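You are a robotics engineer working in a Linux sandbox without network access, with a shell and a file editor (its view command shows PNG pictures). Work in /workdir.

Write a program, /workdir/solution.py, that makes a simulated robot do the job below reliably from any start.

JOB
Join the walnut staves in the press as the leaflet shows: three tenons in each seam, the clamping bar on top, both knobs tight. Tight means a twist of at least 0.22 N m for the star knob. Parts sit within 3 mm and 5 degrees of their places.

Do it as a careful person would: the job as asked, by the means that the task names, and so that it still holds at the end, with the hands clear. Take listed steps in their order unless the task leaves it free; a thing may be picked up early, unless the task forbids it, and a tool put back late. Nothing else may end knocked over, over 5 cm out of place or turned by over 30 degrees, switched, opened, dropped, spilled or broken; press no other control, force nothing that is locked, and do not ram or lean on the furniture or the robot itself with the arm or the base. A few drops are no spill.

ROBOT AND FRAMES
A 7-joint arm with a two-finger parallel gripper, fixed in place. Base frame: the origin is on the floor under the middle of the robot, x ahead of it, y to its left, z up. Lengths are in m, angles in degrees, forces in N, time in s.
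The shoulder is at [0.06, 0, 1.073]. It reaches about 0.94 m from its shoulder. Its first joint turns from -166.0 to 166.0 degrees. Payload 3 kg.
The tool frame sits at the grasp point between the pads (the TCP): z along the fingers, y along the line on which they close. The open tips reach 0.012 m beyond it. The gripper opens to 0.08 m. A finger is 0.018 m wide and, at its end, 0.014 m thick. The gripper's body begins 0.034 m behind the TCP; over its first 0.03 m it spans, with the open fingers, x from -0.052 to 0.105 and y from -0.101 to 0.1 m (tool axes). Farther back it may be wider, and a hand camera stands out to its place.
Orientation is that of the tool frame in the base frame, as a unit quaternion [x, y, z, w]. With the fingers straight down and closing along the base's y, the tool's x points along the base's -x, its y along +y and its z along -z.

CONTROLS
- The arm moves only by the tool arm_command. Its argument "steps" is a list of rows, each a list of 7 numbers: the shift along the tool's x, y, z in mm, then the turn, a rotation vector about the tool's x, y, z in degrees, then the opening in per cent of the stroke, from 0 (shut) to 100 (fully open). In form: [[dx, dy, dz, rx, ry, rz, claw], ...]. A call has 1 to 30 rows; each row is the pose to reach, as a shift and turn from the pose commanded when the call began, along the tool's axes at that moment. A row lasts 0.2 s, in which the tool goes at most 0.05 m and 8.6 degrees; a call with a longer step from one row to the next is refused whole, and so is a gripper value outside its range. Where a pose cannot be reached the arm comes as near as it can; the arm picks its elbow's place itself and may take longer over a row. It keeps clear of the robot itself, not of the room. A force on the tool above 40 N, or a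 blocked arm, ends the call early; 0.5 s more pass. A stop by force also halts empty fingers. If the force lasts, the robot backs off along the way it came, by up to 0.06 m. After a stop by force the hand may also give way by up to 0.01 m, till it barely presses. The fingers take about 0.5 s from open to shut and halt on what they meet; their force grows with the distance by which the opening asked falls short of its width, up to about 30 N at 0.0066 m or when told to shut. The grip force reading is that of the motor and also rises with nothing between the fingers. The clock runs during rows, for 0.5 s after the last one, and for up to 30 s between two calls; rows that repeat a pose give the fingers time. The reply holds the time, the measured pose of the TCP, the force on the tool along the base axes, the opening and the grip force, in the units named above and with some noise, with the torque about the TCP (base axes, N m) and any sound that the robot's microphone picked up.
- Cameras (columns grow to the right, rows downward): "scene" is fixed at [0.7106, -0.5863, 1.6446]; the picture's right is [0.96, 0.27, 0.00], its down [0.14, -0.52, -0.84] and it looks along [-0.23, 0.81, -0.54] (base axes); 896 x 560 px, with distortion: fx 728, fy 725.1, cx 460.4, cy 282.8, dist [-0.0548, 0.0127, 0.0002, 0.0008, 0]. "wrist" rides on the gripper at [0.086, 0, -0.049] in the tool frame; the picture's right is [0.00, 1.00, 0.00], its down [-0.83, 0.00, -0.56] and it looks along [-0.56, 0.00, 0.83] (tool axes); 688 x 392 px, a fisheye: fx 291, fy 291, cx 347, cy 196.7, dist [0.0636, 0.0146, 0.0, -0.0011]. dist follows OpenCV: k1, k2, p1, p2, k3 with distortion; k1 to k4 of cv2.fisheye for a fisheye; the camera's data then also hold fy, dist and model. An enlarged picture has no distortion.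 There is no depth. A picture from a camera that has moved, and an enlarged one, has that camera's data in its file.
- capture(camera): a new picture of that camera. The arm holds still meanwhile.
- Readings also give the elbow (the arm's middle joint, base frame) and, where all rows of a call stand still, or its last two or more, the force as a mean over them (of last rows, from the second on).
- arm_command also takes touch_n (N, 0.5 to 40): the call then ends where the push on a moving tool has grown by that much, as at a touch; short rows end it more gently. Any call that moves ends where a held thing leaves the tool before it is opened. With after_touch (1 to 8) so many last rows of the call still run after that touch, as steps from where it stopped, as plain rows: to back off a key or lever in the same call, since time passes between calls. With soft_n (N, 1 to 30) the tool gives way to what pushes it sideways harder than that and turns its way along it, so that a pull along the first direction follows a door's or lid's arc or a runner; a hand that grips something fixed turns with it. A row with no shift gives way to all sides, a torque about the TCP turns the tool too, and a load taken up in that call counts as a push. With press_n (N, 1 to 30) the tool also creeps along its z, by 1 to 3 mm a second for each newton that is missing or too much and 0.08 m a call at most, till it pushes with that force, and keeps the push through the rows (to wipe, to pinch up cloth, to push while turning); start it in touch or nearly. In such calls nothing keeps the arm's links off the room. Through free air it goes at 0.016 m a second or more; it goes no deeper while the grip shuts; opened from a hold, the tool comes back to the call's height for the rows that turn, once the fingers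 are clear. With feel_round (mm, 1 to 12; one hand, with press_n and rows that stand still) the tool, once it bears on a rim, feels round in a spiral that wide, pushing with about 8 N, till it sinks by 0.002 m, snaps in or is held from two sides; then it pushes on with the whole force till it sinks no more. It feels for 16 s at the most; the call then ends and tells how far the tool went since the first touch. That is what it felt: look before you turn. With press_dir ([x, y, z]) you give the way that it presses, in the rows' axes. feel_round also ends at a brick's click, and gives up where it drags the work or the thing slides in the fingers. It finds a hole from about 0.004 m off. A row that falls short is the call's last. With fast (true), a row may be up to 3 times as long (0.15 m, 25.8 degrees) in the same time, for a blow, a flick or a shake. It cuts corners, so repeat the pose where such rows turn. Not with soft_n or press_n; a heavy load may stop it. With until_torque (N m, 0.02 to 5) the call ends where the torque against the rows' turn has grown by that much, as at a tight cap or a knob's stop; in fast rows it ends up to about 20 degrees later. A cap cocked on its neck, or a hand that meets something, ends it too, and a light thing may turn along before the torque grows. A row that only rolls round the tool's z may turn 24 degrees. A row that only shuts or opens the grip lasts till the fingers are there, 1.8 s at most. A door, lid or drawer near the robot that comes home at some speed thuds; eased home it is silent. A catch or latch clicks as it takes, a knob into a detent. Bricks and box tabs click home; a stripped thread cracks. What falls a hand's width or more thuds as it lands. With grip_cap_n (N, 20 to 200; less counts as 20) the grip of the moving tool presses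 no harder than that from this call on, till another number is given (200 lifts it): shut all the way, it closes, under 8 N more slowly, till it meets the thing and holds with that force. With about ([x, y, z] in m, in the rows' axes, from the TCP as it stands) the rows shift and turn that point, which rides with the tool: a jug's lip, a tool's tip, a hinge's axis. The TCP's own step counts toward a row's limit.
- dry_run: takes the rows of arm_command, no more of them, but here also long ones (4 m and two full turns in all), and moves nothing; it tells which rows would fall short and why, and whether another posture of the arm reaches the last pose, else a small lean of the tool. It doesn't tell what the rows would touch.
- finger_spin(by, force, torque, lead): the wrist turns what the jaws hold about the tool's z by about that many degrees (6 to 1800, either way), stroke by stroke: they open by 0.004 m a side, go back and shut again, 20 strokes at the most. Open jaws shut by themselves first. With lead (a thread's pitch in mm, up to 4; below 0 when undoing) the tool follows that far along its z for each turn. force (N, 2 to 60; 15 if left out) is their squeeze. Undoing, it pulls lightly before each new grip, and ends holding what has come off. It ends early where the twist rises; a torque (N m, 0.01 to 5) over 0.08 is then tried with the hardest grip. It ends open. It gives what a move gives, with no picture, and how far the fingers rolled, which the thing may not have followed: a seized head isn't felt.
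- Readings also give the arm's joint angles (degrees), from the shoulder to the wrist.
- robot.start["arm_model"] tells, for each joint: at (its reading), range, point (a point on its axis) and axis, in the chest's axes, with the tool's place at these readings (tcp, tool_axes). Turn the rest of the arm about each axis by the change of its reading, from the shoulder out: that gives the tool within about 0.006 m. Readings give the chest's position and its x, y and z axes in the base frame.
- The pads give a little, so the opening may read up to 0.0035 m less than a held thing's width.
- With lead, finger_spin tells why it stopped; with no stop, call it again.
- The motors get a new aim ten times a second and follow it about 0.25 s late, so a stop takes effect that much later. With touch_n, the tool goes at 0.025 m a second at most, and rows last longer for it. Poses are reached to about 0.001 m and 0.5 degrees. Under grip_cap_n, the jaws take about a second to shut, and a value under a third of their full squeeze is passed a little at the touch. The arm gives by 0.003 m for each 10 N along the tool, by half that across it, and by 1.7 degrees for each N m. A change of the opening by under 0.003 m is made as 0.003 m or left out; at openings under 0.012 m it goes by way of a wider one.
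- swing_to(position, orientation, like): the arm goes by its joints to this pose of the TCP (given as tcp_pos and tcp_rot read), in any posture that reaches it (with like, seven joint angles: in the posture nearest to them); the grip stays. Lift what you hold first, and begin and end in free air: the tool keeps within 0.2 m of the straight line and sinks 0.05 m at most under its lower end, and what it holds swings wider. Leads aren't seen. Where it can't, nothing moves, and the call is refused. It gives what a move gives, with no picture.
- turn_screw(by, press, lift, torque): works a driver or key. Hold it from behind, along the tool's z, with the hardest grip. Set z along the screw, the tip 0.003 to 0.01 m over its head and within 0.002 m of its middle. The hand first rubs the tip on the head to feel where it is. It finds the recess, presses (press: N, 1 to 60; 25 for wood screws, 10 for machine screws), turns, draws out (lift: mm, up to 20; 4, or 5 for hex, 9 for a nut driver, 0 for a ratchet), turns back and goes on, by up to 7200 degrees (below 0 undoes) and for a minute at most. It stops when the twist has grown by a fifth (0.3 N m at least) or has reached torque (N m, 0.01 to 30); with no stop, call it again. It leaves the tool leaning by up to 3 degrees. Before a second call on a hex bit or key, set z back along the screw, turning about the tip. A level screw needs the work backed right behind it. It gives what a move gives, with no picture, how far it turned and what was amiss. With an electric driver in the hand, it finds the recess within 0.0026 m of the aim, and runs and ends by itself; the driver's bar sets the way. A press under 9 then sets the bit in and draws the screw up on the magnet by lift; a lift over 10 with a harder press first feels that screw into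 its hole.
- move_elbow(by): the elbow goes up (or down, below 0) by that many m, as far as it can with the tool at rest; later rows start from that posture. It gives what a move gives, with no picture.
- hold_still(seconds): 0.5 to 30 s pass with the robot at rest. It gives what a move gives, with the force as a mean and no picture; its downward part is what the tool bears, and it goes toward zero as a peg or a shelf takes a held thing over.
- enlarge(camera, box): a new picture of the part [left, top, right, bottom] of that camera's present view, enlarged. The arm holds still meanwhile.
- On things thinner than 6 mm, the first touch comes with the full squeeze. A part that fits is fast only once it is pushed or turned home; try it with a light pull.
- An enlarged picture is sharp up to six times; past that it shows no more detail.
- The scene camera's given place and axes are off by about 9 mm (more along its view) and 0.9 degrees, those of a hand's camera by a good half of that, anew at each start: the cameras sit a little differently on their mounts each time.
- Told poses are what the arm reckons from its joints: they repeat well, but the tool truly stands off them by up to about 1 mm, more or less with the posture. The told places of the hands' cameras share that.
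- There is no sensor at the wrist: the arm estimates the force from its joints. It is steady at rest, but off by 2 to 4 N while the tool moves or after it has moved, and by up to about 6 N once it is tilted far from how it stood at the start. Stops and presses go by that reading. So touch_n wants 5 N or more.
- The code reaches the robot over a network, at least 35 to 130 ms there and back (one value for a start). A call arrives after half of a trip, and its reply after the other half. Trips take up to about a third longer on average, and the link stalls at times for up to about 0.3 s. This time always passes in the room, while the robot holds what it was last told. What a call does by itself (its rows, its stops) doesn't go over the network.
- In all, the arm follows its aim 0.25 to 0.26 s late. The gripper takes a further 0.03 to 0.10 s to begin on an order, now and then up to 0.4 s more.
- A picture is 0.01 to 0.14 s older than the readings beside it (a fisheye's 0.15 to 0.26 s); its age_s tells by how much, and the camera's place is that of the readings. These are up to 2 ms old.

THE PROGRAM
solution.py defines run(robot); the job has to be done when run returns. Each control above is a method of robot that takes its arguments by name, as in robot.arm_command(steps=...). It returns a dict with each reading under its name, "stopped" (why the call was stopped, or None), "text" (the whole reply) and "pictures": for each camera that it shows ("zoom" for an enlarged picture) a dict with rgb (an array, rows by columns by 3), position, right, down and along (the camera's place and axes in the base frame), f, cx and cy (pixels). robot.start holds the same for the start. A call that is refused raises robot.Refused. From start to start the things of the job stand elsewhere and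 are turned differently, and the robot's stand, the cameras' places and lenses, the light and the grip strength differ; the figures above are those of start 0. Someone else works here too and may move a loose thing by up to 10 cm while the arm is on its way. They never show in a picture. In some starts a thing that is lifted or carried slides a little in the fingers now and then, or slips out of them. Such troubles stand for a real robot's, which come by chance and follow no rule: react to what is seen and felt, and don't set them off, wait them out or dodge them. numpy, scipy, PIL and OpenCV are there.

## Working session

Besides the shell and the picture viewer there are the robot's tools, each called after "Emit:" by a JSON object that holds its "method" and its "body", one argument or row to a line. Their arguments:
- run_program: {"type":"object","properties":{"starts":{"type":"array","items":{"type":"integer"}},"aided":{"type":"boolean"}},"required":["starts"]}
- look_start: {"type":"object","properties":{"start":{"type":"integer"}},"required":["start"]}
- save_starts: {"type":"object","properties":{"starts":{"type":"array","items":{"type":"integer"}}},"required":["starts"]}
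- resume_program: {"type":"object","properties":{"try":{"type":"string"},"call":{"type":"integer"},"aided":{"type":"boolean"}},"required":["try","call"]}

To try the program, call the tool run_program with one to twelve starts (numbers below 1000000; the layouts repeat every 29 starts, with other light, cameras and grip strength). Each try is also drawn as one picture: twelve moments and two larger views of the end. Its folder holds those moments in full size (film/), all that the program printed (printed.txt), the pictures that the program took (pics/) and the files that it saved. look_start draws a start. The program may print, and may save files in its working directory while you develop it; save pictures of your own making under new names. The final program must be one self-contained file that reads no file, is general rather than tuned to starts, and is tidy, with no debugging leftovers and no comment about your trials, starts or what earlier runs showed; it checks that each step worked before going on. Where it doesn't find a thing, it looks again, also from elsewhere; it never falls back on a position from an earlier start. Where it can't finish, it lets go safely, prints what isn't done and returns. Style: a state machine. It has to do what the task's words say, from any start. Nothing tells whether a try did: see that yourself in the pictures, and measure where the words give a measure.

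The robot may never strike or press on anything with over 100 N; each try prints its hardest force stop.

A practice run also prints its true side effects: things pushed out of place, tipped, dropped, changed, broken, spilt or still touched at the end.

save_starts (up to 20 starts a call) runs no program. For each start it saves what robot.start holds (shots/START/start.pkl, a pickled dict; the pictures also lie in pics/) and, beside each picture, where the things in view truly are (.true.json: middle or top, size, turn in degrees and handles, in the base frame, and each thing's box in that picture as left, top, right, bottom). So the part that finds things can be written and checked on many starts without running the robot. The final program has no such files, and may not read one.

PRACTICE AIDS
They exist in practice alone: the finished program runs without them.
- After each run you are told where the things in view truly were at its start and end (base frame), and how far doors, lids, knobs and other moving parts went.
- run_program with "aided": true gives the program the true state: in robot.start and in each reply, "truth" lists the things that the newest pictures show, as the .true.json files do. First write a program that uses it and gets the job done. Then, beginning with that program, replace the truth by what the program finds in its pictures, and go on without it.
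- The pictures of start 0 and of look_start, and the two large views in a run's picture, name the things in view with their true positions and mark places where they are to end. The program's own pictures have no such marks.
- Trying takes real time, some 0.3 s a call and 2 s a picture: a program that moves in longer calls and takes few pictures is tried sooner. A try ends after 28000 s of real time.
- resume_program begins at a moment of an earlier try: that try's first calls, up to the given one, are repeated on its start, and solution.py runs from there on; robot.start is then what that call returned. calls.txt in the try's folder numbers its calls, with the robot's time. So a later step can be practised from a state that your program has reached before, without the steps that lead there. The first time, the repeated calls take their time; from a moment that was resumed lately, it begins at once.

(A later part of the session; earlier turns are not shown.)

```bash
cd /workdir && cat src/80_job.py
```

```text
# ---------------------------------------------------------------- the job

SEAT_PUSH, DRAG_PUSH = 15.0, 6.0
SEATED, TRUE_ENOUGH = 2.5 * MM, 1.8 * MM
SAFE_HEIGHT = 1.08
THREAD_PITCH = 1.25 * MM
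SPIN_TWIST, ENOUGH_TWIST, AMPLE_TWIST = 0.3, 0.33, 0.45
MOST_MISSES, MOST_DEAD_ENDS, MOST_TROUBLES, MOST_STATES = 3, 3, 30, 500


class Job:
    """The state machine. Each state is a method that does one thing, checks it and returns the next state."""

    def __init__(self, robot):
        self.robot = robot
        self.arm = Arm(robot)
        self.eyes = Eyes(robot, self.arm)
        self.bench = self.planner = self.lookout = self.errand = self.seat_pose = None
        self.troubles = self.misses = self.dead_ends = 0
        self.tight = False

    def run(self, state):
        ways_out = {self.give_up: self.retire, self.retire: None}
        for count in itertools.count():
            spent = count > MOST_STATES or self.troubles > MOST_TROUBLES or self.dead_ends >= MOST_DEAD_ENDS
            if spent and state not in ways_out:
                state = self.give_up
            try:
                state = state()
            except Exception as trouble:
                print(f"Trouble in state {state.__name__}: {trouble}")
                self.troubles += 1
                state = ways_out.get(state, self.recover)
            if state is None:
                return self.report()

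    def go(self, goal, swivel=0.0):
        self.arm.travel(self.planner.route(self.arm, goal, swivel))

    # ------------------------------------------------------------ finding things

    def calibrate(self):
        press, view = find_press(self.arm, self.eyes)
        planner = Planner(self.arm.chain, Bench(press, self.arm.chain.shoulder))
        lookout = Lookout(self.arm, self.eyes, planner)
        lookout.calibrate(view)
        self.bench, self.planner, self.lookout = planner.bench, planner, lookout
        return self.survey

    def survey(self):
        self.lookout.survey()
        return self.choose

    def choose(self):
        self.bench.shunned.clear()
        if len(self.bench.built) == len(STEPS):
            return self.tighten
        self.errand = self.planner.next_errand()
        if not self.errand:
            self.dead_ends += 1
            kind = STEPS[len(self.bench.built)][0]
            parts = [part for part in self.bench.loose if part.kind is kind]
            for part in parts:
                self.bench.forget(part)
            raise Trouble(f"no {kind.name} is " + ("within the hand's reach" if parts else "to be found"))
        self.dead_ends = 0
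        return self.approach

    # ------------------------------------------------------------ taking a part

    def approach(self):
        part, grip = self.errand.part, self.errand.grip
        above = grip.way_up(part.pose)[-1]
        self.arm.opening = grip.opening
        plain = part.kind in PLAIN and self.errand.way == SEAT
        views = self.lookout.end_views(part, heading_of(above)) if plain else []
        self.go(above, self.errand.swivel)
        if not self.lookout.confirm(part, views):
            return self.look_again
        return self.grasp if self.planner.still_takes(self.errand) else self.choose

    def look_again(self):
        """The part is not as it was thought to be: it may lie there in some other way."""
        part = self.errand.part
        self.bench.forget(part)
        self.troubles += 1
        return self.choose if self.lookout.look_at(part.kind, part.middle()[:3, 3]) else self.survey

    def grasp(self):
        arm, part, grip = self.arm, self.errand.part, self.errand.grip
        tool, _, over, *_ = grip.way_up(part.pose)
        self.planner.failed.append(tool)
        if arm.touch(over, raised(tool, -grip.feel), force=6.0 if grip.feel else 8.0) > 2.5 * MM + grip.feel:
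            raise Trouble(f"something is in the way of the grip on the {part.kind.name}")
        arm.set_opening(0.0, rows=3)
        if not grip.holds(arm.width):
            arm.set_opening(grip.opening)
            self.bench.forget(part)
            raise Trouble(f"the fingers missed the {part.kind.name}")
        self.planner.failed.pop()
        self.bench.take(part, arm.pose @ inverse(grip.lean))
        self.misses = 0
        return {SLIDE: self.slide, DRAG: self.drag}.get(self.errand.way, self.lift)

    def check_grip(self):
        if not self.errand.grip.holds(self.arm.width):
            raise Trouble(f"the {self.bench.held.kind.name} has left the fingers")

    def lift(self):
        self.arm.move(raised(self.arm.pose, 0.03), rest=2, stride=0.015)
        return self.check_load

    def check_load(self):
        self.check_grip()
        self.lookout.measure_load()
        return self.carry

    def carry(self):
        """Takes the part to its seat or its new place. One that will not seat is set down, to be taken afresh."""
        errand = self.errand
        if self.misses >= MOST_MISSES and errand.way == SEAT:
            errand.way, errand.goal = CARRY, None
        self.arm.travel(self.planner.delivery(errand, self.arm))
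        self.seat_pose = errand.goal
        self.check_grip()
        return self.aim if errand.way == SEAT else self.set_down

    # ------------------------------------------------------------ moving a part on the bench

    def slide(self):
        tool = self.errand.goal @ inverse(self.bench.held.pose)
        self.arm.touch(raised(self.arm.pose, SLIDE_LIFT), raised(tool, SLIDE_LIFT), tool, force=12.0)
        self.let_go(self.bench.loose)
        return self.choose

    def drag(self):
        arm, part = self.arm, self.bench.held
        self.bench.held = None
        goal = shift(*(self.errand.goal - arm.pose @ part.pose)[:2, 3]) @ arm.pose
        arm.press(DRAG_PUSH, -UP)
        arm.follow(straight(arm.pose, at_height(goal, arm.pose[2, 3]), 0.006), press_n=DRAG_PUSH, press_dir=arm.own(-UP))
        arm.move(raised(arm.pose, LOOK_HEIGHT[part.kind]), stride=0.03)
        return self.survey

    def set_down(self):
        part = self.bench.held
        self.lookout.measure_load()
        tool = self.errand.goal @ inverse(part.pose)
        self.arm.touch(raised(tool, 0.03), raised(tool, -4 * MM), force=6.0)
        if self.arm.pose[2, 3] > tool[2, 3] + 4 * MM:
            self.bench.shunned.append(Body(part.shape, self.errand.goal))
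            raise Trouble(f"the place for the {part.kind.name} is not free")
        self.let_go(self.bench.loose)
        return self.check_stance if self.errand.way == TURN or lean_of(self.errand.goal) > 5 else self.choose

    def check_stance(self):
        """A tenon, or a long part on its end, is measured for the next grip. Any other turned part is found afresh."""
        part = self.errand.part
        if part.kind is TENON or part.kind.is_long and abs(part.pose[2, 0]) > 0.9:
            part.sightings = self.lookout.close_views(part.kind, part.middle()[:3, 3])
            if part.sightings and self.lookout.confirm(part, []):
                return self.choose
        self.bench.forget(part)
        return self.survey

    def let_go(self, among):
        """Opens the fingers and draws the hand up to where it sees the part."""
        arm, part = self.arm, self.bench.held
        self.bench.put(arm.pose, among)
        arm.set_opening(arm.width + 0.014, rows=3)
        arm.move(raised(arm.pose, clear_height(part.kind, part.pose)), rest=3, stride=0.03)

    # ------------------------------------------------------------ seating a part

    def aim(self):
        """Measures the part in the hand, and its seat if the same picture shows that."""
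        arm, bench, part = self.arm, self.bench, self.bench.held
        seat = bench.local(self.errand.goal)
        support, place = (bench.press, np.eye(4)) if part.kind in (BAR, KNOB) else bench.support()
        if part.kind is TENON:
            view = self.lookout.measure_load(box_points(self.errand.goal @ shift(z=-TENON_OUT), (0.05, 0.02, 0.005)))
            support = Body(support.shape, support.pose.copy())
            refine({support: (support.pose.copy(), (1 * MM, 1 * MM, 0.5 * MM, 0.1, 0.1, 0.2))}, [view],
                   bench.in_view(bench.support()[0]))
        elif part.kind is KNOB:
            views, tool = [], arm.pose
            for roll in (90, 0):
                arm.roll(twist_of(inverse(arm.pose) @ tool @ turn(z=roll))[5], rest=3)
                views.append(self.lookout.measure_load(box_points(self.errand.goal @ shift(z=-0.025), (0.012, 0.012, 0.015))))
            support = Body(support.shape, support.pose.copy())
            refine({support: (support.pose.copy(), (2 * MM, 2 * MM, 1 * MM, 0.01, 0.01, 0.01))}, views, [part])
        else:
            self.lookout.measure_load()
            seat = shift(-np.clip(bench.local(support.pose)[0, 3], -0.5 * MM, 0.5 * MM)) @ seat
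        if abs(wrap(yaw_of(bench.local(support.pose)))) > 90:
            place = place @ turn(z=180)
        self.seat_pose = support.pose @ inverse(place) @ seat
        return self.seat

    def seat(self):
        arm, part = self.arm, self.bench.held
        tool, depth = self.seat_pose @ inverse(part.pose), SEAT_DEPTH[part.kind]
        room = Room(arm.chain, self.bench.obstacles(), leeway=LEEWAY)
        if not room.admits(column_over(tool, depth), arm.width, gap=-2 * MM, swivel=arm.swivel):
            self.misses += 1
            return self.carry
        arm.move(raised(tool, depth + HOVER), rest=3)
        trials = (0, 3, -3, 6, -6, 9, -9) if part.kind in PLAIN else (0,)
        if not any(self.lower(shift(*along * MM * self.seat_pose[:3, 0]) @ tool) for along in trials):
            if part.kind not in PLAIN:
                arm.press(10.0, -UP, feel_round=3)
            self.check_grip()
            if arm.pose[2, 3] > tool[2, 3] + (2 * SEATED if part.kind is TENON else SEATED):
                raise Trouble(f"the {part.kind.name} does not go down into its seat")
        if part.kind is KNOB:
            return self.run_down
        self.let_go(self.bench.built)
        return self.check_seat

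    def lower(self, tool):
        """Lowers the held part from just above its seat and presses it home; tells whether the tool has got down."""
        arm, kind = self.arm, self.bench.held.kind
        above = raised(tool, SEAT_DEPTH[kind] + 0.5 * HOVER)
        if arm.pose[2, 3] < above[2, 3]:
            arm.move(at_height(arm.pose, above[2, 3]), stride=0.01)
        arm.touch(above, raised(tool, -3 * MM))
        self.check_grip()
        if arm.pose[2, 3] > tool[2, 3] + SEATED / 2:
            arm.press(6.0 if kind is KNOB else SEAT_PUSH, -UP, rows=12)
            self.check_grip()
        return arm.pose[2, 3] < tool[2, 3] + SEATED

    def check_seat(self):
        """Staves with mortises are known by what is measured here, the other parts by their seats.

        Before the panel grows higher, the bench is looked over for things that have been moved.
        """
        bench, part = self.bench, self.bench.built[-1]
        if not self.lookout.measure_built(part, self.seat_pose):
            bench.built.pop()
            bench.loose += [part] if part.sightings else []
            raise Trouble(f"the {part.kind.name} does not sit in its place")
        if part.kind not in (FIRST_STAVE, INNER_STAVE):
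            part.pose = self.seat_pose
        if part.kind is LAST_STAVE:
            self.lookout.measure_ends(part)
        if part.kind in STAVES and abs(bench.local(part.pose)[0, 3]) > TRUE_ENOUGH and self.misses < MOST_MISSES:
            return self.true_up
        return self.survey if STEPS[len(bench.built)][0] in STAVES else self.choose

    def true_up(self):
        """Takes hold of a seated stave again, and shifts it along the press to its place."""
        arm, bench, stave = self.arm, self.bench, self.bench.built[-1]
        self.misses += 1
        tool, back = stave.pose @ self.errand.grip.hold, shift(*-bench.local(stave.pose)[0, 3] * bench.press.pose[:3, 0])
        swivel = Room(arm.chain, bench.obstacles(stave), leeway=LEEWAY).swivel_for([tool], arm.width, gap=-2 * MM)
        if swivel is not None:
            self.go(raised(tool, LOOK_HEIGHT[stave.kind]), swivel)
            if arm.touch(raised(tool, 0.04), tool) < 2.5 * MM:
                opening = arm.opening
                arm.set_opening(0.0, rows=3)
                arm.touch(back @ arm.pose, force=15.0)
                arm.set_opening(opening, rows=3)
                self.seat_pose = back @ stave.pose
            arm.move(raised(arm.pose, LOOK_HEIGHT[stave.kind]), rest=3, stride=0.03)
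        return self.check_seat

    # ------------------------------------------------------------ the knobs

    def run_down(self):
        """Starts a knob on its thread, tries it with a light pull, and spins it down till it is a turn short of the bar."""
        arm, bench = self.arm, self.bench
        arm.roll(120)
        self.check_grip()
        tool = arm.pose
        if arm.touch(raised(tool, 6 * MM), force=7.0) < 2 * MM:
            raise Trouble("the knob has not taken the thread")
        arm.move(tool)
        bench.put(tool, bench.built)
        knob = bench.built[-1]
        gap = (STEPS[-1][1] - STEPS[BAR_STEP][1])[2, 3] - KNOB_HEIGHT - THREAD_PITCH * 4 / 3
        for _ in range(2):
            if self.spin(180 * gap / THREAD_PITCH):
                break
        knob.pose = raised(knob.pose, arm.pose[2, 3] - tool[2, 3])
        self.leave_knob()
        return self.check_knob

    def spin(self, angle):
        """Spins the knob between the fingers; tells whether its twist has risen to the tight one."""
        self.arm.note(self.robot.finger_spin(by=angle, force=20, torque=SPIN_TWIST, lead=THREAD_PITCH / MM))
        self.arm.opening = KNOB_CLEAR
        if self.arm.stopped and "twist" not in self.arm.stopped:
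            raise Trouble(f"the knob does not spin: {self.arm.stopped}")
        return bool(self.arm.stopped)

    def leave_knob(self):
        self.arm.set_opening(KNOB_CLEAR)
        self.arm.move(raised(self.arm.pose, LOOK_HEIGHT[KNOB]), rest=3, stride=0.03)

    def check_knob(self):
        bench, knob = self.bench, self.bench.built[-1]
        if not self.lookout.measure_knob(knob, STEPS[len(bench.built) - 1][1]):
            bench.built.pop()
            raise Trouble("the knob is not on its rod")
        return self.choose

    def reach_knob(self, knob):
        """Brings the open fingers round a knob on its rod, square to two pairs of its lobes."""
        self.arm.opening = KNOB_CLEAR
        tool, swivel = self.planner.spin_grip(knob)
        self.go(raised(tool, LOOK_HEIGHT[KNOB]), swivel)
        if not self.lookout.measure_knob(knob, self.bench.local(knob.pose)):
            raise Trouble("the knob cannot be made out on its rod")
        tool, swivel = self.planner.spin_grip(knob)
        if self.arm.touch(raised(tool, 0.03), tool) > 2.5 * MM:
            raise Trouble("something is in the way of the knob")

    def tighten(self):
        """Spins both knobs on, till their twist rises."""
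        for knob in self.bench.built[:BAR_STEP:-1]:
            self.reach_knob(knob)
            rose = any(self.spin(1080) for _ in range(3))
            self.leave_knob()
            if not rose:
                raise Trouble("the knob does not get tight")
        return self.prove

    def prove(self):
        """Gives each knob a last slow bit of a turn, and reads the twist that this takes."""
        arm = self.arm
        for knob in self.bench.built[BAR_STEP + 1:]:
            self.reach_knob(knob)
            unloaded = np.mean([arm.twist_after(angle) for angle in (-2, -2, 2, 2)])
            arm.set_opening(0.0, rows=3)
            twists = []
            while len(twists) < 14 and not (len(twists) > 2 and np.median(twists[-3:]) > AMPLE_TWIST):
                twists.append(arm.twist_after(2.0) - unloaded)
            self.leave_knob()
            if np.median(sorted(twists)[-5:]) < ENOUGH_TWIST:
                return self.tighten
        self.tight = True
        return self.retire

    # ------------------------------------------------------------ troubles and the end

    def recover(self):
        """Draws the hand out of whatever happened, and goes on with the part or looks at the bench anew."""
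        arm, bench = self.arm, self.bench
        if not bench:
            return self.calibrate
        part = bench.held
        if part and self.errand.grip.holds(arm.width):
            self.misses += 1
            if arm.pose[2, 3] < SAFE_HEIGHT:
                arm.touch(raised(arm.pose, SEAT_DEPTH[part.kind] + 2 * HOVER), force=15.0)
            return self.check_load
        if part and self.errand.way == SEAT and self.is_in_seat(arm.pose @ part.pose):
            self.let_go(bench.built)
            part.pose = self.seat_pose = self.errand.goal
            return self.check_knob if part.kind is KNOB else self.check_seat
        bench.held = None
        arm.set_opening(max(arm.opening, arm.width + 0.01))
        if arm.pose[2, 3] < SAFE_HEIGHT:
            arm.touch(raised(arm.pose, 0.05), force=15.0)
        return self.survey

    def is_in_seat(self, pose):
        """Whether a part at a pose has come so far into its seat that it is guided by it."""
        offset = (pose - self.errand.goal)[:3, 3]
        return np.linalg.norm(offset[:2]) < 0.01 and offset[2] < SEAT_DEPTH[self.errand.part.kind]

    def give_up(self):
        """Sets down what the hand holds, on a free place if the hand can get to one."""
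        if self.bench and self.bench.held:
            self.misses = MOST_MISSES
            try:
                self.carry()
            finally:
                self.arm.touch(at_height(self.arm.pose, TABLE), force=6.0)
                self.let_go(self.bench.loose)
        return self.retire if self.bench else None

    def retire(self):
        """Takes the hand clear of the work."""
        chain = self.arm.chain
        bearing = chain.polar(self.bench.press.pose[:3, 3])[0]
        self.go(upright(*chain.from_polar(bearing, 0.38, 1.17), bearing + 180) @ FINGERS_DOWN)
        return None

    def report(self):
        left = [kind.name for kind, _ in STEPS[len(self.bench.built) if self.bench else 0:]]
        if left:
            print("Not fitted:", ", ".join(left))
        print("The panel is joined and both knobs are tight." if self.tight else "The knobs are not tight.")


def run(robot):
    job = Job(robot)
    job.run(job.calibrate)
```

```bash
cd /workdir && cat dev/devrun.py && cat src/65_grips.py
```

```text
"""dev harness: logging, snapshots, resume"""
import sys,os,io,pickle,time,traceback,functools
import numpy as np, cv2
import rec, sol, dbg
from sol import *
from dbg import mm, overlay
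KINDS={k.name:k for k in vars(sol).values() if isinstance(k,Kind)}
LOG=open('log.txt','w')
class G: robot=None; job=None; base=0; t=0; reply={}; depth=0; quiet=0
def ncalls(): return G.base+len(G.robot.calls)
def log(*a): print(f'[{ncalls()} {G.t:.0f}s]',*a,file=LOG,flush=True)
class Pk(pickle.Pickler):
    def persistent_id(s,o):
        if o is G.robot: return 'robot'
        if isinstance(o,Kind): return 'K'+o.name
        if isinstance(o,Shape):
            for k in KINDS.values():
                if k.shape is o: return 'S'+k.name
class Un(pickle.Unpickler):
    def persistent_load(s,i): return G.robot if i=='robot' else KINDS[i[1:]] if i[0]=='K' else KINDS[i[1:]].shape
def loc(p):
    b=G.job.bench or getattr(G,'bench',None)
    return np.round(mm(twist_of(b.local(p) if b else p)),1)
def pos(part):
    if part.held: return 'held',np.round(mm(twist_of(G.job.errand.grip.hold@part.pose)),2)
    return loc(part.pose)
def describe(e):
    g=e.grip; t=g.on(e.part.pose); l=twist_of(g.lean)[3]
    return f'{e.way} {e.part.kind.name} {type(g).__name__[:4]} at {loc(e.part.pose)} lean{lean_of(e.part.pose):.0f} o{g.hold[0,3]*1000:.0f} slant{slant_of(t):.0f} l{l:.0f} sw{e.swivel:.0f} m{e.margins} cost{g.cost:.1f} -> {e.goal is not None and loc(e.goal)}'
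def after(owner,name,fn):
    if not hasattr(owner,name): return
    f=getattr(owner,name)
    @functools.wraps(f)
    def w(*a,**k):
        r=f(*a,**k)
        try: fn(r,*a,**k)
        except Exception: log('LOGERR',name,traceback.format_exc())
        return r
    setattr(owner,name,w)
def save(name,view,bodies,others=()):
    os.makedirs('ov',exist_ok=True); cv2.imwrite(f'ov/{ncalls()}_{name}.jpg',overlay(view,bodies,others))
def install():
    def noted(r,arm,reply):
        G.t=reply['time_s']; G.reply=reply
        if G.robot.calls and G.job and (reply['stopped'] or reply.get('heard')): log('      stop:',(reply['stopped'] or '')[:150],'heard:',reply.get('heard'),'F',reply['force'],'w',reply['width'],'at',loc(arm.pose)[:3])
    after(Arm,'note',noted)
    def shot(v,*a,**k): G.view=v
    after(Eyes,'shoot',shot)
    def bench(r,b,*a): G.bench=b
    after(Bench,'__init__',bench)
    after(Arm,'touch',lambda r,arm,*g,**k: log('    touch',np.round(mm(twist_of(inverse(g[-1])@arm.pose)),1),'F',G.reply['force'],'w',arm.width))
    after(Arm,'press',lambda r,arm,*g,**k: log('    press',k,np.round(mm(twist_of(inverse(G.job.seat_pose)@arm.pose@G.job.bench.held.pose)),1) if G.job.bench.held and G.job.seat_pose is not None else '','F',G.reply['force'],'w',arm.width))
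    after(Lookout,'calibrate',lambda r,s,v: log('    mounts',np.round(mm(twist_of(s.eyes.mount.error)),1),mm(twist_of(s.bench.press.pose))))
    after(Lookout,'find_leaflet',lambda r,s,v: log('    leaflet',s.bench.leaflet and loc(s.bench.leaflet.pose)))
    after(Lookout,'take_stock',lambda r,s,v: [log('    stock',p.kind.name,loc(p.pose),round(quality_of(p,v,s.bench.in_view(p),MM),2)) for p in [*s.bench.loose,s.bench.rack] if p and not s.bench.in_rack(p)])
    after(sol,'tick_ratios',lambda r,st,v,o: (log('    ticks',np.round(r,2)),save('id',v,[st],o)))
    after(Lookout,'inspect_rack',lambda r,s: log('    rack',s.bench.rack and loc(s.bench.rack.pose),[round(quality_of(p,[G.view],s.bench.in_view(p),0.4*MM),2) for p in s.bench.loose if p.kind is TENON]))
    def conf(r,s,p,*a): o=s.bench.in_view(p); log('    confirm',r,loc(p.pose),round(quality_of(p,[G.view],o),2)); save('confirm',G.view,[p],o)
    after(Lookout,'confirm',conf)
    def load(r,p,v): log('    load',r,pos(p)[1],np.round(agreement(p,[v]),2),'w',v.opening); save('load',v,[p])
    after(sol,'fit_in_hand',load); after(sol,'fit_swung',load)
    def ends(r,s): p=s.bench.held; log('    ends',pos(p)[1],np.round(agreement(p,[G.view],s.bench.things(),'end',0.7*MM),2)); save('ends',G.view,[p],s.bench.things())
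    after(Lookout,'measure_ends',lambda r,s,p: (log('    ends',loc(p.pose)),save('ends',G.view,[p],s.bench.in_view(p))))
    after(Arm,'twist_after',lambda r,arm,a: log('    twist',a,round(r,2),'w',arm.width))
    def built(r,s,p,*a): log('    built',loc(p.pose),r,round(quality_of(p,[G.view],s.bench.in_view(p)),2)); save('built',G.view,[p],s.bench.in_view(p))
    after(Lookout,'measure_built',built); after(Lookout,'measure_knob',built)
    def fallen(r,kind,spot,views,known,others):
        log('    fallen',kind.name,loc(shift(*spot))[:3],r and (loc(r.pose),round(lean_of(r.pose)),round(quality_of(r,views,others),2)))
        for i,v in enumerate(views): save(f'fallen{i}',v,[r] if r else [],others)
    after(sol,'find_fallen',fallen)
    after(Planner,'delivery',lambda r,s,e,a: log('    deliver',e.way,loc(e.goal),'lean',round(lean_of(e.goal)),'slant',round(slant_of(r.goal)),'sw',r.swivel,'joints'*bool(r.postures),'miny',min([loc(p)[1] for p in r.poses]+[0])))
    after(Planner,'next_errand',lambda r,s: log('    errand',r and describe(r)))
    try:
        import devmore; devmore.install(sys.modules[__name__])
    except ImportError: pass
    for name,f in list(vars(Job).items()):
        if callable(f) and f.__code__.co_argcount==1 and name not in('report','check_grip'):
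            def make(name,f):
                @functools.wraps(f)
                def w(s):
                    if G.depth: return f(s)
                    os.makedirs('snap',exist_ok=True)
                    with open(f'snap/{ncalls()}_{name}.pkl','wb') as o: Pk(o).dump((s,name,ncalls()))
                    t=time.process_time(); log(name); G.depth=1
                    try: return f(s)
                    except (Trouble,G.robot.Refused) as e: log('TROUBLE',name,e); raise
                    except Exception: log('TROUBLE',traceback.format_exc()); raise
                    finally:
                        G.depth=0
                        if time.process_time()-t>6: log(f'    cpu {time.process_time()-t:.0f}s')
                        if G.stop and G.stop(s,name): raise SystemExit
                return w
            setattr(Job,name,make(name,f))
def load_snap(path):
    return Un(open(path,'rb')).load()
def main(robot,snap=None,stop=None,hook=None):
    G.robot=r=rec.Recorder(robot); G.stop=stop; install()
    try:
        if snap:
            job,name,G.base=load_snap(snap); G.job=job; job.arm.note(robot.start) if 'tcp_pos' in robot.start else None
            name=(hook and hook(job)) or name
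            job.run(getattr(job,name))
        else:
            G.job=job=Job(r); job.run(job.calibrate)
    except SystemExit: print('stopped on purpose')
    except Exception: traceback.print_exc(file=sys.stdout); log(traceback.format_exc())
    finally: r.save(); print('sim time',G.t)
# ---------------------------------------------------------------- grips

GRIP_WIDTH = {**dict.fromkeys(STAVES, STAVE_THICKNESS), TENON: TENON_THICKNESS, BAR: BAR_WIDTH, KNOB: 37.2 * MM}
GRIP_DEPTHS = {**dict.fromkeys(STAVES, (0.016, 0.008, 0.002)), TENON: (0.004, 0.001), BAR: (0.007, 0.002, -0.004, -0.008),
               KNOB: (0.004, -0.001)}
LOOK_HEIGHT = {**dict.fromkeys(STAVES, 0.09), TENON: 0.055, BAR: 0.11, KNOB: 0.055}
PITCHES, PLAYS = (0, 12, 22, 32, -8), (0.007, 0.003)


def column_over(tool, height):
    return [raised(tool, rise) for rise in np.linspace(0, height, 4)]


def clear_height(kind, pose):
    """How far the tool rises from a part, to be clear of it and to see it."""
    return LOOK_HEIGHT[kind] + kind.length / 2 * abs(pose[2, 0])


def slant_of(tool):
    return lean_of(tool @ FINGERS_DOWN)


def tip_at(point, yaw, pitch):
    """The tool pose whose lowest fingertip edge is at a point."""
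    tool = turn(z=yaw) @ FINGERS_DOWN @ turn(y=pitch)
    return shift(*(point - apply(tool, (-9 * MM * np.sign(pitch), 0, 12 * MM)))) @ tool


class Grip:
    """A way to hold a kind of part: the tool's pose in the part's frame, and a cost that grows with the risk.

    The hand may come in leaning about the part's length; the part then rights itself between the pads.
    A grip that is not firm only serves to slide the part over the bench.
    """

    lean, firm, feel, steepest = np.eye(4), True, 0.0, 45.0

    def on(self, pose):
        return pose @ self.hold @ self.lean

    def suits(self, pose):
        """Whether the fingers can come down on both sides of a part at a pose."""
        tool = pose @ self.hold
        return abs(tool[2, 1]) < 0.72 and slant_of(tool) < self.steepest

    def way_up(self, pose):
        """Tool poses from the grip to above the part: first along the faces that it holds, then straight up."""
        across = (pose @ self.hold)[:3, 1]
        way = [shift(*rise * unit(UP - across * across[2])) @ self.on(pose) for rise in (0, 0.02, 0.04)]
        return way + column_over(way[-1], clear_height(self.kind, pose) - 0.04)[1:]

    def spares_part(self):
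        """Whether the hand's body keeps clear of the part."""
        hand = np.vstack([hand_blocks(0)[:1], HAND_EXTRAS])
        return Blocks([(np.eye(4), self.kind.shape.bulk)]).gaps_to_boxes(self.hold, hand).min() > 2 * HAND_MARGIN

    def holds(self, width):
        return self.widths[0] < width < self.widths[1]


class FaceGrip(Grip):
    """A grip with the pads flat on a part's faces, from its top or from that far round its length."""

    steepest = 95.0

    def __init__(self, kind, offset, depth, yaw, pitch, lean, play, face=0):
        width, height = (kind.height, kind.width) if face % 180 else (GRIP_WIDTH[kind], kind.height)
        askew = abs(wrap(yaw, kind.period))
        self.kind, self.lean = kind, turn(x=lean)
        self.hold = kind.centre @ turn(x=face) @ upright(offset, 0, height / 2 - depth, yaw) @ FINGERS_DOWN @ turn(y=pitch)
        self.width = width + 4.3 * MM * math.sin(math.radians(3 * askew))
        self.widths = width + np.array([-3.5, 6 if kind is KNOB else 2]) * MM
        self.opening = min(self.width + 2 * play + 0.026 * math.tan(math.radians(abs(lean))), Arm.FULL_OPENING)
        self.firm = abs(offset) < 0.08 and depth > -0.005
        self.risk = (abs(offset) / 0.036 + abs(lean) / (2 if kind is TENON else 5) + 1.2 * (askew > 0)
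                     + (GRIP_DEPTHS[kind][0] - depth) / 0.006 + (play < 0.005) + 3 * (not self.firm))
        self.cost = self.risk + abs(pitch) / 7


class EdgeGrip(Grip):
    """A grip with the very fingertips on the edges of a tenon that lies flat. They feel for the surface first."""

    kind, feel, width, widths = TENON, 6 * MM, TENON_WIDTH, (TENON_THICKNESS - 3.5 * MM, TENON_WIDTH + 2 * MM)

    def __init__(self, face, yaw, pitch, along, play):
        self.hold = TENON.centre @ turn(z=face) @ turn(x=-90) @ turn(z=yaw + 90) @ tip_at((along, 0, -1.5 * MM), 0, pitch)
        self.opening = self.width + 2 * play
        self.risk = self.cost = abs(along) / 0.015 + (play < 0.005)


class TipGrip(Grip):
    """The shut fingertips pressed on top of a part, to drag it."""

    firm, feel, width, opening, widths = False, 4 * MM, 0.0, 0.0, (-1.0, 3 * MM)

    def __init__(self, part, along, pitch, yaw):
        x, y, _ = apply(part.middle(), (along * part.kind.length, 0, 0))
        top = apply(part.pose, part.shape.point)[:, 2].max()
        self.kind, self.hold = part.kind, inverse(part.pose) @ tip_at((x, y, top), yaw, pitch)
        self.cost = 7 + abs(pitch) / 15 + 10 * abs(along)


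def both_ways(*values):
    return [0, *(side * value for value in values for side in (1, -1))]


@functools.cache
def grips_for(kind):
    """All grips with which a kind of part can be taken to its seat or aside, the best first."""
    offsets = both_ways(0.018, 0.036, 0.054, 0.072, 0.11, kind.length / 2 - 0.009) if kind.is_long else [0]
    leans = both_ways(3, 6, 9, 12) if kind is TENON else both_ways(7, 13, 20, 27, 35)
    choices = itertools.product(offsets, GRIP_DEPTHS[kind], range(0, 360, 15 if kind is KNOB else 180), PITCHES, leans, PLAYS)
    grips = (FaceGrip(kind, *choice) for choice in choices if choice[1] > -0.005 or not choice[4])
    return sorted(filter(Grip.spares_part, grips), key=lambda grip: grip.cost)


def grips_to_right(kind, pose):
    """How many grips it takes to right a part: one from its end, or a knob's edge, and two from its side or its top."""
    if lean_of(pose) < 30 or kind in REVERSIBLE and lean_of(pose) > 150:
        return 0
    return 1 if (abs(pose[2, 0]) > 0.7 if kind.is_long else lean_of(pose) < 120) else 2


@functools.cache
def stances(kind):
    """The poses in which a part may be let go, each with a cost and the pose into which it then settles on the bench.

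    A tenon stays on its end even if it is let go a little above the bench.
    """
    leans = (0, 12, 24, 90, 100, 108) if kind is KNOB else (0, 90, 180) if kind in REVERSIBLE else (0, 90)
    spins = range(0, 360, 30 if kind is KNOB else 180 if kind.is_long else 90)
    found = [(lean % 180 / 5, *(resting(kind, turn(y=angle) @ turn(z=spin) @ inverse(kind.centre))
                                for angle in (lean, 90 * round(lean / 90))))
             for lean in leans for spin in (spins if lean % 180 else [0])]
    return found + [(1.0, raised(pose, 7 * MM), settled) for cost, pose, settled in found if kind is TENON and not cost]


def stances_for(kind, hold, opening):
    """The stances in which the hand can let go of a part that it holds in some way, the best first."""
    bench = Room(None, [obstacle(shift(z=TABLE), [((-1, -1, -1), (1, 1, 0))])])
    usable = [(cost + (slant_of(tool) / 40) ** 2, stance, settled) for cost, stance, settled in stances(kind)
              if abs((tool := stance @ hold)[2, 1]) < 0.3 and slant_of(tool) < FaceGrip.steepest
              and bench.hand_gap(tool, opening) > 0]
    return sorted(usable, key=lambda entry: entry[0])


@functools.cache
def turnings(kind):
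    """The grips on a fallen part, each with a cost and the number of grips that it takes after it to right the part."""
    if kind is TENON:
        choices = itertools.product((0, 180), (0, 180), (0, 10, 20, 32, -10, -20, -23), both_ways(6 * MM, 15 * MM), PLAYS)
    elif kind is KNOB:
        choices = itertools.product([0], [0.007], range(0, 360, 30), range(-100, 101, 10), [0], PLAYS, (0, 180))
    else:
        choices = itertools.product(both_ways(0.035, 0.07), GRIP_DEPTHS[kind][:3], (0, 180), PITCHES, both_ways(13, 27),
                                    PLAYS, range(0, 360, 90))
    grips = filter(Grip.spares_part, (EdgeGrip(*choice) if kind is TENON else FaceGrip(kind, *choice) for choice in choices))
    return [(grip, grip.risk + cost, grips_to_right(kind, settled)) for grip in grips
            for cost, _, settled in stances_for(kind, grip.hold, grip.opening)[:1]]
```

```bash
cd /workdir && cat src/70_plan.py
```

```text
# ---------------------------------------------------------------- choosing errands, places and routes

SEAT_DEPTH = {FIRST_STAVE: CHEEK_HEIGHT, INNER_STAVE: TENON_OUT, LAST_STAVE: TENON_OUT, TENON: TENON_LENGTH - TENON_OUT,
              BAR: ROD_HEIGHT - 4 * STAVE_HEIGHT, KNOB: KNOB_CATCH}
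HOVER, SLIDE_LIFT = 8 * MM, 2 * MM
LOWEST_LEVEL = TABLE + 0.153
LANES = (-0.135, -0.17, -0.21)
KNOB_START_ROLL = -140.0
KNOB_CLEAR = 0.052
DETOUR_COST = 2.2
LAST_RESORT = 0.3


class Errand:
    """A part, the grip, swivel and margins with which it is taken, and the pose that it is to have, if that is settled.

    It goes to its seat in the press, is carried, slid or dragged to a better place on the bench, or is turned upright.
    """

    def __init__(self, part, take, goal, way):
        self.part, self.goal, self.way = part, goal, way
        self.grip, self.swivel, self.margins = take


SEAT, CARRY, SLIDE, DRAG, TURN = "seat", "carry", "slide", "drag", "turn"


class Planner:
    def __init__(self, chain, bench):
        self.chain, self.bench = chain, bench
        self.failed = []

    def has_failed(self, tool):
        """Whether two grips have already failed at about this pose of the tool."""
        return sum(np.abs(tool - other)[:3, 3].max() < 2 * MM and np.abs(tool - other).max() < 0.04 for other in self.failed) > 1

    def next_errand(self):
        """The step that is due, unless a part has fallen or should first be moved to where the hand can get at it."""
        bench, due = self.bench, len(self.bench.built)
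        errand = next(filter(None, (self.salvage(part) for part in bench.loose if part.sightings)), None)
        if errand:
            return errand
        standing = [part for part in bench.loose if not part.sightings]
        for kind, steps in sorted(bench.turns().items(), key=lambda item: -item[1][0]):
            parts = [part for part in standing if part.kind is kind and kind is not TENON]
            for part, step in zip(sorted(parts, key=lambda part: -self.cost(part, steps[-1])), steps):
                budget = self.cost(part, step) - DETOUR_COST
                errand = self.shift_aside(part, step, budget, 1.0)
                if not errand and budget == math.inf:
                    errand = self.shift_aside(part, step, budget, LAST_RESORT) or self.drag_clear(part)
                if errand:
                    return errand
        kind = STEPS[due][0]
        last = bench.turns()[kind][-1]
        for margins in (1.0, LAST_RESORT):
            errands = list(filter(None, (self.fetch(part, due, margins=margins) for part in standing if part.kind is kind)))
            if errands:
                return min(errands, key=lambda errand: errand.grip.cost - 0.9 * min(self.cost(errand.part, last), 30))
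        return None

    def salvage(self, part):
        """The next errand for a fallen part.

        A stave is first stood on the bench, where its edges can be told apart. A tenon waits till it is due.
        """
        due = len(self.bench.built)
        is_due = part.kind is STEPS[due][0]
        if part.kind is TENON:
            return is_due and (self.fetch(part, due) or self.righting(part) or self.righting(part, gain=0)
                               or self.drag_clear(part) or self.fetch(part, due, margins=LAST_RESORT)
                               or self.righting(part, margins=LAST_RESORT, gain=0))
        return (is_due and part.kind not in STAVES and self.fetch(part, due, limit=5)
                or self.righting(part) or self.drag_clear(part) or self.righting(part, margins=LAST_RESORT))

    def righting(self, part, pose=None, margins=1.0, limit=math.inf, gain=1):
        """The best way to take a fallen part so that it is then upright, or that many grips nearer to it; or None."""
        pose = part.pose if pose is None else pose
        most = max(grips_to_right(part.kind, pose) - gain, 0)
        costs = {grip: cost + (slant_of(grip.on(pose)) / 40) ** 2 for grip, cost, left in turnings(part.kind)
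                 if grip.risk < limit and left <= most and grip.suits(pose)}
        for take in self.takes(self.bench.obstacles(part), pose, sorted(costs, key=costs.get), margins=margins):
            return Errand(part, take, None, TURN)
        return None

    def is_handy(self, part, pose, limit, gain=1):
        """Whether a grip that costs less than the limit will get a part on from a pose."""
        if grips_to_right(part.kind, pose):
            return self.righting(part, pose, limit=limit, gain=gain)
        return self.fetch(part, self.bench.turns()[part.kind][0], right_way_up(part.kind, pose), limit)

    def cost(self, part, step, pose=None, limit=math.inf):
        errand = self.fetch(part, step, pose, limit)
        return errand.grip.cost if errand else math.inf

    def takes(self, obstacles, pose, grips, gap=0.5 * MM, margins=1.0):
        """Those of the grips with which a part at a pose can be reached and lifted, each with a swivel and the margins."""
        room = Room(self.chain, obstacles, margins)
        beside = Room(self.chain, [body for body in obstacles if body not in (self.bench.surroundings, self.bench.rack)])
        for grip in grips:
            tool, shape = grip.on(pose), grip.kind.shape
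            if (self.chain.may_reach(tool) and grip.suits(pose) and room.hand_gap(tool, grip.opening) >= gap
                    and not self.has_failed(tool)):
                way = grip.way_up(pose)
                swivel = room.swivel_for(way, grip.opening, gap=gap)
                least = min(beside.body_gap(pose, shape), 0.0) - 2 * MM
                if (swivel is not None and beside.body_gap(tool @ inverse(grip.hold), shape) > least
                        and self.hub(room, way[-1], LOWEST_LEVEL, (swivel, swivel), grip.opening, None) is not None):
                    yield grip, swivel, margins

    def still_takes(self, errand):
        """Whether an errand's grip still has room, now that its part has been measured from close by."""
        part, grip = errand.part, errand.grip
        room = Room(self.chain, self.bench.obstacles(part), errand.margins, LEEWAY / 2)
        return room.admits(grip.way_up(part.pose)[:3], grip.opening, gap=-1 * MM, swivel=errand.swivel)

    def spin_grip(self, knob):
        """The tool pose and the swivel for a grip across the lobes of a knob on its rod, with room to roll both ways."""
        room = Room(self.chain, self.bench.obstacles(knob))
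        tools = [upright(*knob.pose[:3, 3], yaw_of(knob.pose) + yaw) @ grips_for(KNOB)[0].hold for yaw in range(0, 360, 60)]
        tool = min(tools, key=lambda tool: abs(self.chain.roll(tool) + 75))
        return tool, room.swivel_for([tool], KNOB_CLEAR) or 0.0

    def seat_for(self, room, step, hold, width, near, gap=2 * MM):
        """A seat and a swivel for a part that is held in the given way; of several, the one with the least turning."""
        kind, place = STEPS[step]
        if kind is KNOB and slant_of(hold) > 4:
            return None
        wanted = KNOB_START_ROLL if kind is KNOB else self.chain.roll(near)
        seats = [self.bench.press.pose @ place @ turn(z=yaw) for yaw in range(0, 360, 30 if kind is KNOB else 180)]
        for seat in sorted(seats, key=lambda seat: abs(self.chain.roll(seat @ hold) - wanted)):
            swivel = room.swivel_for(column_over(seat @ hold, SEAT_DEPTH[kind] + HOVER), width + 0.014, gap=gap)
            if swivel is not None:
                return seat, swivel
        return None

    def fetch(self, part, step, pose=None, limit=math.inf, margins=1.0):
        """The best way to bring a part to its seat when a step is due, or None.

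        A later step and a new pose have to leave more room.
        """
        gap = 0.5 * MM + 2 * MM * (step > len(self.bench.built)) + 2.5 * MM * (pose is not None)
        pose = part.pose if pose is None else pose
        obstacles = self.bench.foreseen(step, part)
        room, seats = Room(self.chain, obstacles), {}
        grips = (grip for grip in grips_for(part.kind) if grip.firm and grip.cost < limit)
        for take in self.takes(obstacles, pose, grips, gap, margins):
            grip = take[0]
            key = grip.hold.tobytes()
            if key not in seats:
                seats[key] = self.seat_for(room, step, grip.hold, grip.width, grip.on(pose))
            if seats[key]:
                return Errand(part, take, seats[key][0], SEAT)
        return None

    def free_places(self, part, stance):
        """Places on the bench with room for a part in a stance, each with whether it is a mere shift.

        Those that are near the part and far from the bench's edge come first.
        """
        bench, here = self.bench, upright(*part.middle()[:2, 3], 0, yaw_of(part.pose))
        places = [(far, bench.press.pose @ turn(z=way) @ shift(far) @ turn(z=-way) @ bench.local(here), True)
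                  for far in np.arange(0.02, 0.15, 0.02) for way in range(0, 360, 30)]
        for x, y, yaw in itertools.product(np.arange(-0.52, 0.53, 0.04), np.arange(-0.2, 0.2, 0.03), (0, 90)):
            place = at_height(bench.press.pose @ upright(x, y, 0, yaw), 0)
            places.append((0.15 + np.linalg.norm(place[:3, 3] - here[:3, 3]), place, False))
        room = Room(self.chain, bench.obstacles(part, bench.surroundings))
        spare = 0.01 if abs(stance[2, 2]) > 0.99 else 0.05
        places.sort(key=lambda entry: entry[0] + 6 * max(0.0, LANES[0] - 0.01 - bench.local(entry[1])[1, 3]))
        return [(place, shifted) for _, place, shifted in places
                if bench.on_top(Part(part.kind, place @ stance).outline(), 1.5 * spare)
                and room.body_gap(place @ stance, part.shape) > spare]

    def shift_aside(self, part, step, budget, margins):
        """A way to move a part to where it can be fetched when its step is due, or at least gripped firmly.

        Both grips together have to cost less than the budget.
        """
        obstacles = self.bench.obstacles(part)
        grips = (grip for grip in grips_for(part.kind) if grip.cost < budget)
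        takes = list(itertools.islice(self.takes(obstacles, part.pose, grips, margins=margins), 30))
        if not takes:
            return None
        takes = [take for take in takes if take[0].cost < takes[0][0].cost + 3]
        budget -= takes[0][0].cost
        room, can_carry = Room(self.chain, obstacles), any(take[0].firm for take in takes)
        stance = shift(z=TABLE + part.kind.height)
        places = [(place @ stance, shifted) for place, shifted in self.free_places(part, stance) if shifted or can_carry]
        tests = [lambda pose, limit=limit: self.fetch(part, step, pose, min(limit, budget)) for limit in (1.1, 2.6, 5)]
        if not can_carry and budget == math.inf:
            firm = [grip for grip in grips_for(part.kind) if grip.firm and grip.cost < 8]
            tests.append(lambda pose: next(self.takes(obstacles, pose, firm), None))
        for test, (pose, shifted) in itertools.product(tests, places):
            errands = (self.move_to(room, part, take, pose @ turn(z=yaw), shifted and not yaw)
                       for take in takes for yaw in np.arange(0, 360, part.kind.period))
            errand = test(pose) and next(filter(None, errands), None)
            if errand:
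                return errand
        return None

    def drag_clear(self, part):
        """The errand that drags a part to the nearest place on the bench where it can be gripped."""
        bench, kind = self.bench, part.kind
        obstacles = bench.obstacles(part)
        room, beside = Room(self.chain, obstacles), Room(self.chain, bench.obstacles(part, bench.surroundings))
        choices = itertools.product(both_ways(0.2, 0.4) if kind.is_long else [0], (0, 15, 30, -12), range(0, 360, 15))
        grips = sorted((TipGrip(part, *choice) for choice in choices), key=lambda grip: grip.cost)
        takes = list(itertools.islice(self.takes(obstacles, part.pose, grips, margins=LAST_RESORT), 24))
        least = min(beside.body_gap(raised(part.pose, 2 * MM), kind.shape), 2 * MM) - 1.5 * MM
        for far, way in itertools.product(np.arange(0.02, 0.45, 0.02) if takes else (), range(0, 360, 15)):
            way = bench.press.pose[:3, :3] @ turn(z=way)[:3, 0]
            moves = [shift(*share * far * way) for share in np.linspace(0, 1, 2 + int(far / 0.01))]
            landed = resting(kind, moves[-1] @ part.pose)
            if (bench.on_top(Part(kind, landed).outline(), 0.03) and beside.body_gap(landed, kind.shape) > 0.01
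                    and all(beside.body_gap(raised(move @ part.pose, 2 * MM), kind.shape) > least for move in moves)
                    and self.is_handy(part, landed, 4, gain=kind is not TENON)):
                for take in takes:
                    if room.admits([move @ take[0].on(part.pose) for move in moves], 0.0, gap=-2 * MM, swivel=take[1]):
                        return Errand(part, take, moves[-1] @ part.pose, DRAG)
        return None

    def move_to(self, room, part, take, pose, shifted):
        """The errand that slides or carries a part to a pose, if there is room for it."""
        grip, swivel, _ = take
        column = column_over(pose @ grip.hold, LOOK_HEIGHT[part.kind])
        if shifted and not grip.firm and room.admits(column, grip.opening, swivel=swivel):
            way = straight(raised(grip.on(part.pose), SLIDE_LIFT), raised(column[0], SLIDE_LIFT), 0.015)
            beside = Room(self.chain, self.bench.obstacles(part, self.bench.surroundings))
            least = min(beside.body_gap(part.pose, part.shape), 3 * MM) - 1 * MM
            if (room.admits(way, grip.width, swivel=swivel)
                    and all(beside.body_gap(tool @ inverse(grip.hold), part.shape) > least for tool in way)):
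                return Errand(part, take, pose, SLIDE)
        return Errand(part, take, pose, CARRY) if grip.firm and room.swivel_for(column, grip.opening) is not None else None

    def delivery(self, errand, arm):
        """Brings an errand's goal into line with how its part truly lies in the hand, and gives the route to above it.

        A part that cannot be seated so goes to a free place, if possible to one from which it is easily taken.
        """
        part, width = errand.part, errand.grip.width
        room, hold = Room(self.chain, self.bench.obstacles(), leeway=LEEWAY / 2), inverse(part.pose)
        if errand.way == SEAT:
            errand.goal, swivel = self.seat_for(room, len(self.bench.built), hold, width, arm.pose, gap=0.0) or (None, None)
            route = swivel is not None and self.route(arm, raised(errand.goal @ hold, SEAT_DEPTH[part.kind] + 2 * HOVER), swivel)
            if route:
                return route
            errand.way, errand.goal = CARRY, None
        planned, others = [errand.goal] * (errand.goal is not None), self.resting_places(errand, arm.pose, room)
        for pose in itertools.islice(itertools.chain(planned, others), 100):
            swivel = room.swivel_for(column_over(pose @ hold, clear_height(part.kind, pose)), width + 0.014, gap=-0.5 * MM)
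            route = swivel is not None and self.route(arm, raised(pose @ hold, 0.04), swivel)
            if route:
                errand.goal = pose
                return route
        raise Trouble(f"there is no place for the {part.kind.name}")

    def resting_places(self, errand, near, room):
        """Poses on the bench in which the held part can be let go: by the best stance, the handiest and the nearest."""
        part, opening, hold = errand.part, errand.grip.width + 0.014, inverse(errand.part.pose)
        for _, stance, settled in stances_for(part.kind, hold, opening):
            places = self.free_places(Part(part.kind, near @ part.pose), stance)
            for limit, (place, _) in itertools.product((1.3, 6, None), places):
                turned = [place @ turn(z=yaw) for yaw in range(0, 360, 60 if part.kind is KNOB else 180)]
                for place in sorted(turned, key=lambda place: abs(self.chain.roll(place @ stance @ hold) + 45)):
                    if (room.admits([place @ stance @ hold], opening, gap=-0.5 * MM)
                            and (limit is None or self.is_handy(part, place @ settled, limit))):
                        yield place @ stance

    def route(self, arm, goal, swivel=0.0):
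        """The lowest route to a goal in free air, or None. A hand that is nearer level than upright goes by the joints."""
        room, load = Room(self.chain, self.bench.obstacles(), leeway=LEEWAY), self.bench.held
        ends, swivels, opening = (arm.pose, goal), (arm.swivel, swivel), max(arm.opening, arm.width)
        hang = 0.03 if load is None else max(tool[2, 3] - apply(tool, load.outline())[:, 2].min() for tool in ends)
        rod_top, heights = self.bench.press.pose[2, 3] + ROD_HEIGHT, [tool[2, 3] for tool in ends]
        lowest, over_all = max(min(heights), LOWEST_LEVEL), max(*heights, rod_top + KNOB_HEIGHT + 0.015 + hang)
        levels = np.linspace(lowest, over_all, 1 + math.ceil((over_all - lowest) / 0.06))
        for gap, level in itertools.product((0.012, 0.004) if max(map(slant_of, ends)) < 50 else (), levels):
            hubs = [self.hub(room, tool, level, (aside, 0.0), opening, load) for tool, aside in zip(ends, swivels)]
            poses = all(hub is not None for hub in hubs) and self.across(room, hubs, opening, gap)
            if poses:
                return Route(hubs[0], poses, [], goal, swivel)
        for level in np.arange(lowest, over_all + 0.2, 0.05):
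            hubs = [self.hub(room, tool, level, (aside, aside), opening, load) for tool, aside in zip(ends, swivels)]
            postures = all(hub is not None for hub in hubs) and self.by_joints(room, *map(room.joints, hubs, swivels), opening)
            if postures:
                return Route(hubs[0], [], postures, goal, swivel)
        return None

    def hub(self, room, pose, level, swivels, opening, load):
        """The place at a level or higher, above a pose or near that, which can be reached from it in a straight line.

        The first swivel is kept on the way, the second one is taken there.
        """
        bearing, distance, height = self.chain.polar(pose[:3, 3])
        least = min(0.0, room.hand_gap(pose, opening), room.limb_gap(room.joints(pose, swivels[0])),
                    0.0 if load is None else room.body_gap(pose @ load.pose, load.shape)) - 1 * MM
        hub = pose.copy()
        for nearer in sorted(np.arange(-0.1, 0.25, 0.02), key=abs):
            hub[:3, 3] = self.chain.from_polar(bearing, distance - nearer, max(level, height))
            if (room.admits([hub], opening, load, max(least, -0.01), swivels[1])
                    and room.admits(straight(pose, hub), opening, load, least, swivels[0])):
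                return hub
        return None

    def across(self, room, hubs, opening, gap):
        """The poses of a free way between two hubs, straight or through a lane in front of the press.

        The hand turns on the way, or where it enters the lane if that keeps it farther from the bench's edge.
        """
        away, ways = self.bench.press.pose[:3, 1], [hubs]
        for lane in LANES:
            entry, end = (shift(*away * min(lane - self.bench.local(hub)[1, 3], 0)) @ hub for hub in hubs)
            ways += [[hubs[0], entry, *turned, end, hubs[1]] for turned in ([], [shift(*(entry - end)[:3, 3]) @ end])]
        for way in ways:
            poses = [pose for leg in itertools.pairwise(way) for pose in self.chain.sweep(*leg)]
            spare = [min(np.linalg.norm(pose[:2, 3] - hub[:2, 3]) for hub in hubs) for pose in poses]
            if room.admits(poses, opening, self.bench.held, np.minimum(0.15 * np.array(spare), gap) - 1 * MM):
                return poses
        return None

    def by_joints(self, room, first, last, opening):
        """The postures of a free way from one to another, on which the shoulder raises the arm as far as need be."""
        shares = np.linspace(0, 1, 1 + 5 * max(3, math.ceil(np.abs(last - first).max() / 25)))[:, None]
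        for rise in (0, 12, 24, 36, 48):
            postures = first + (last - first) * shares - rise * np.sin(np.pi * shares) * np.eye(7)[1]
            if all(room.fits_posture(joints, opening, self.bench.held, 0.012) for joints in postures):
                return list(postures[::5])
        return None
```

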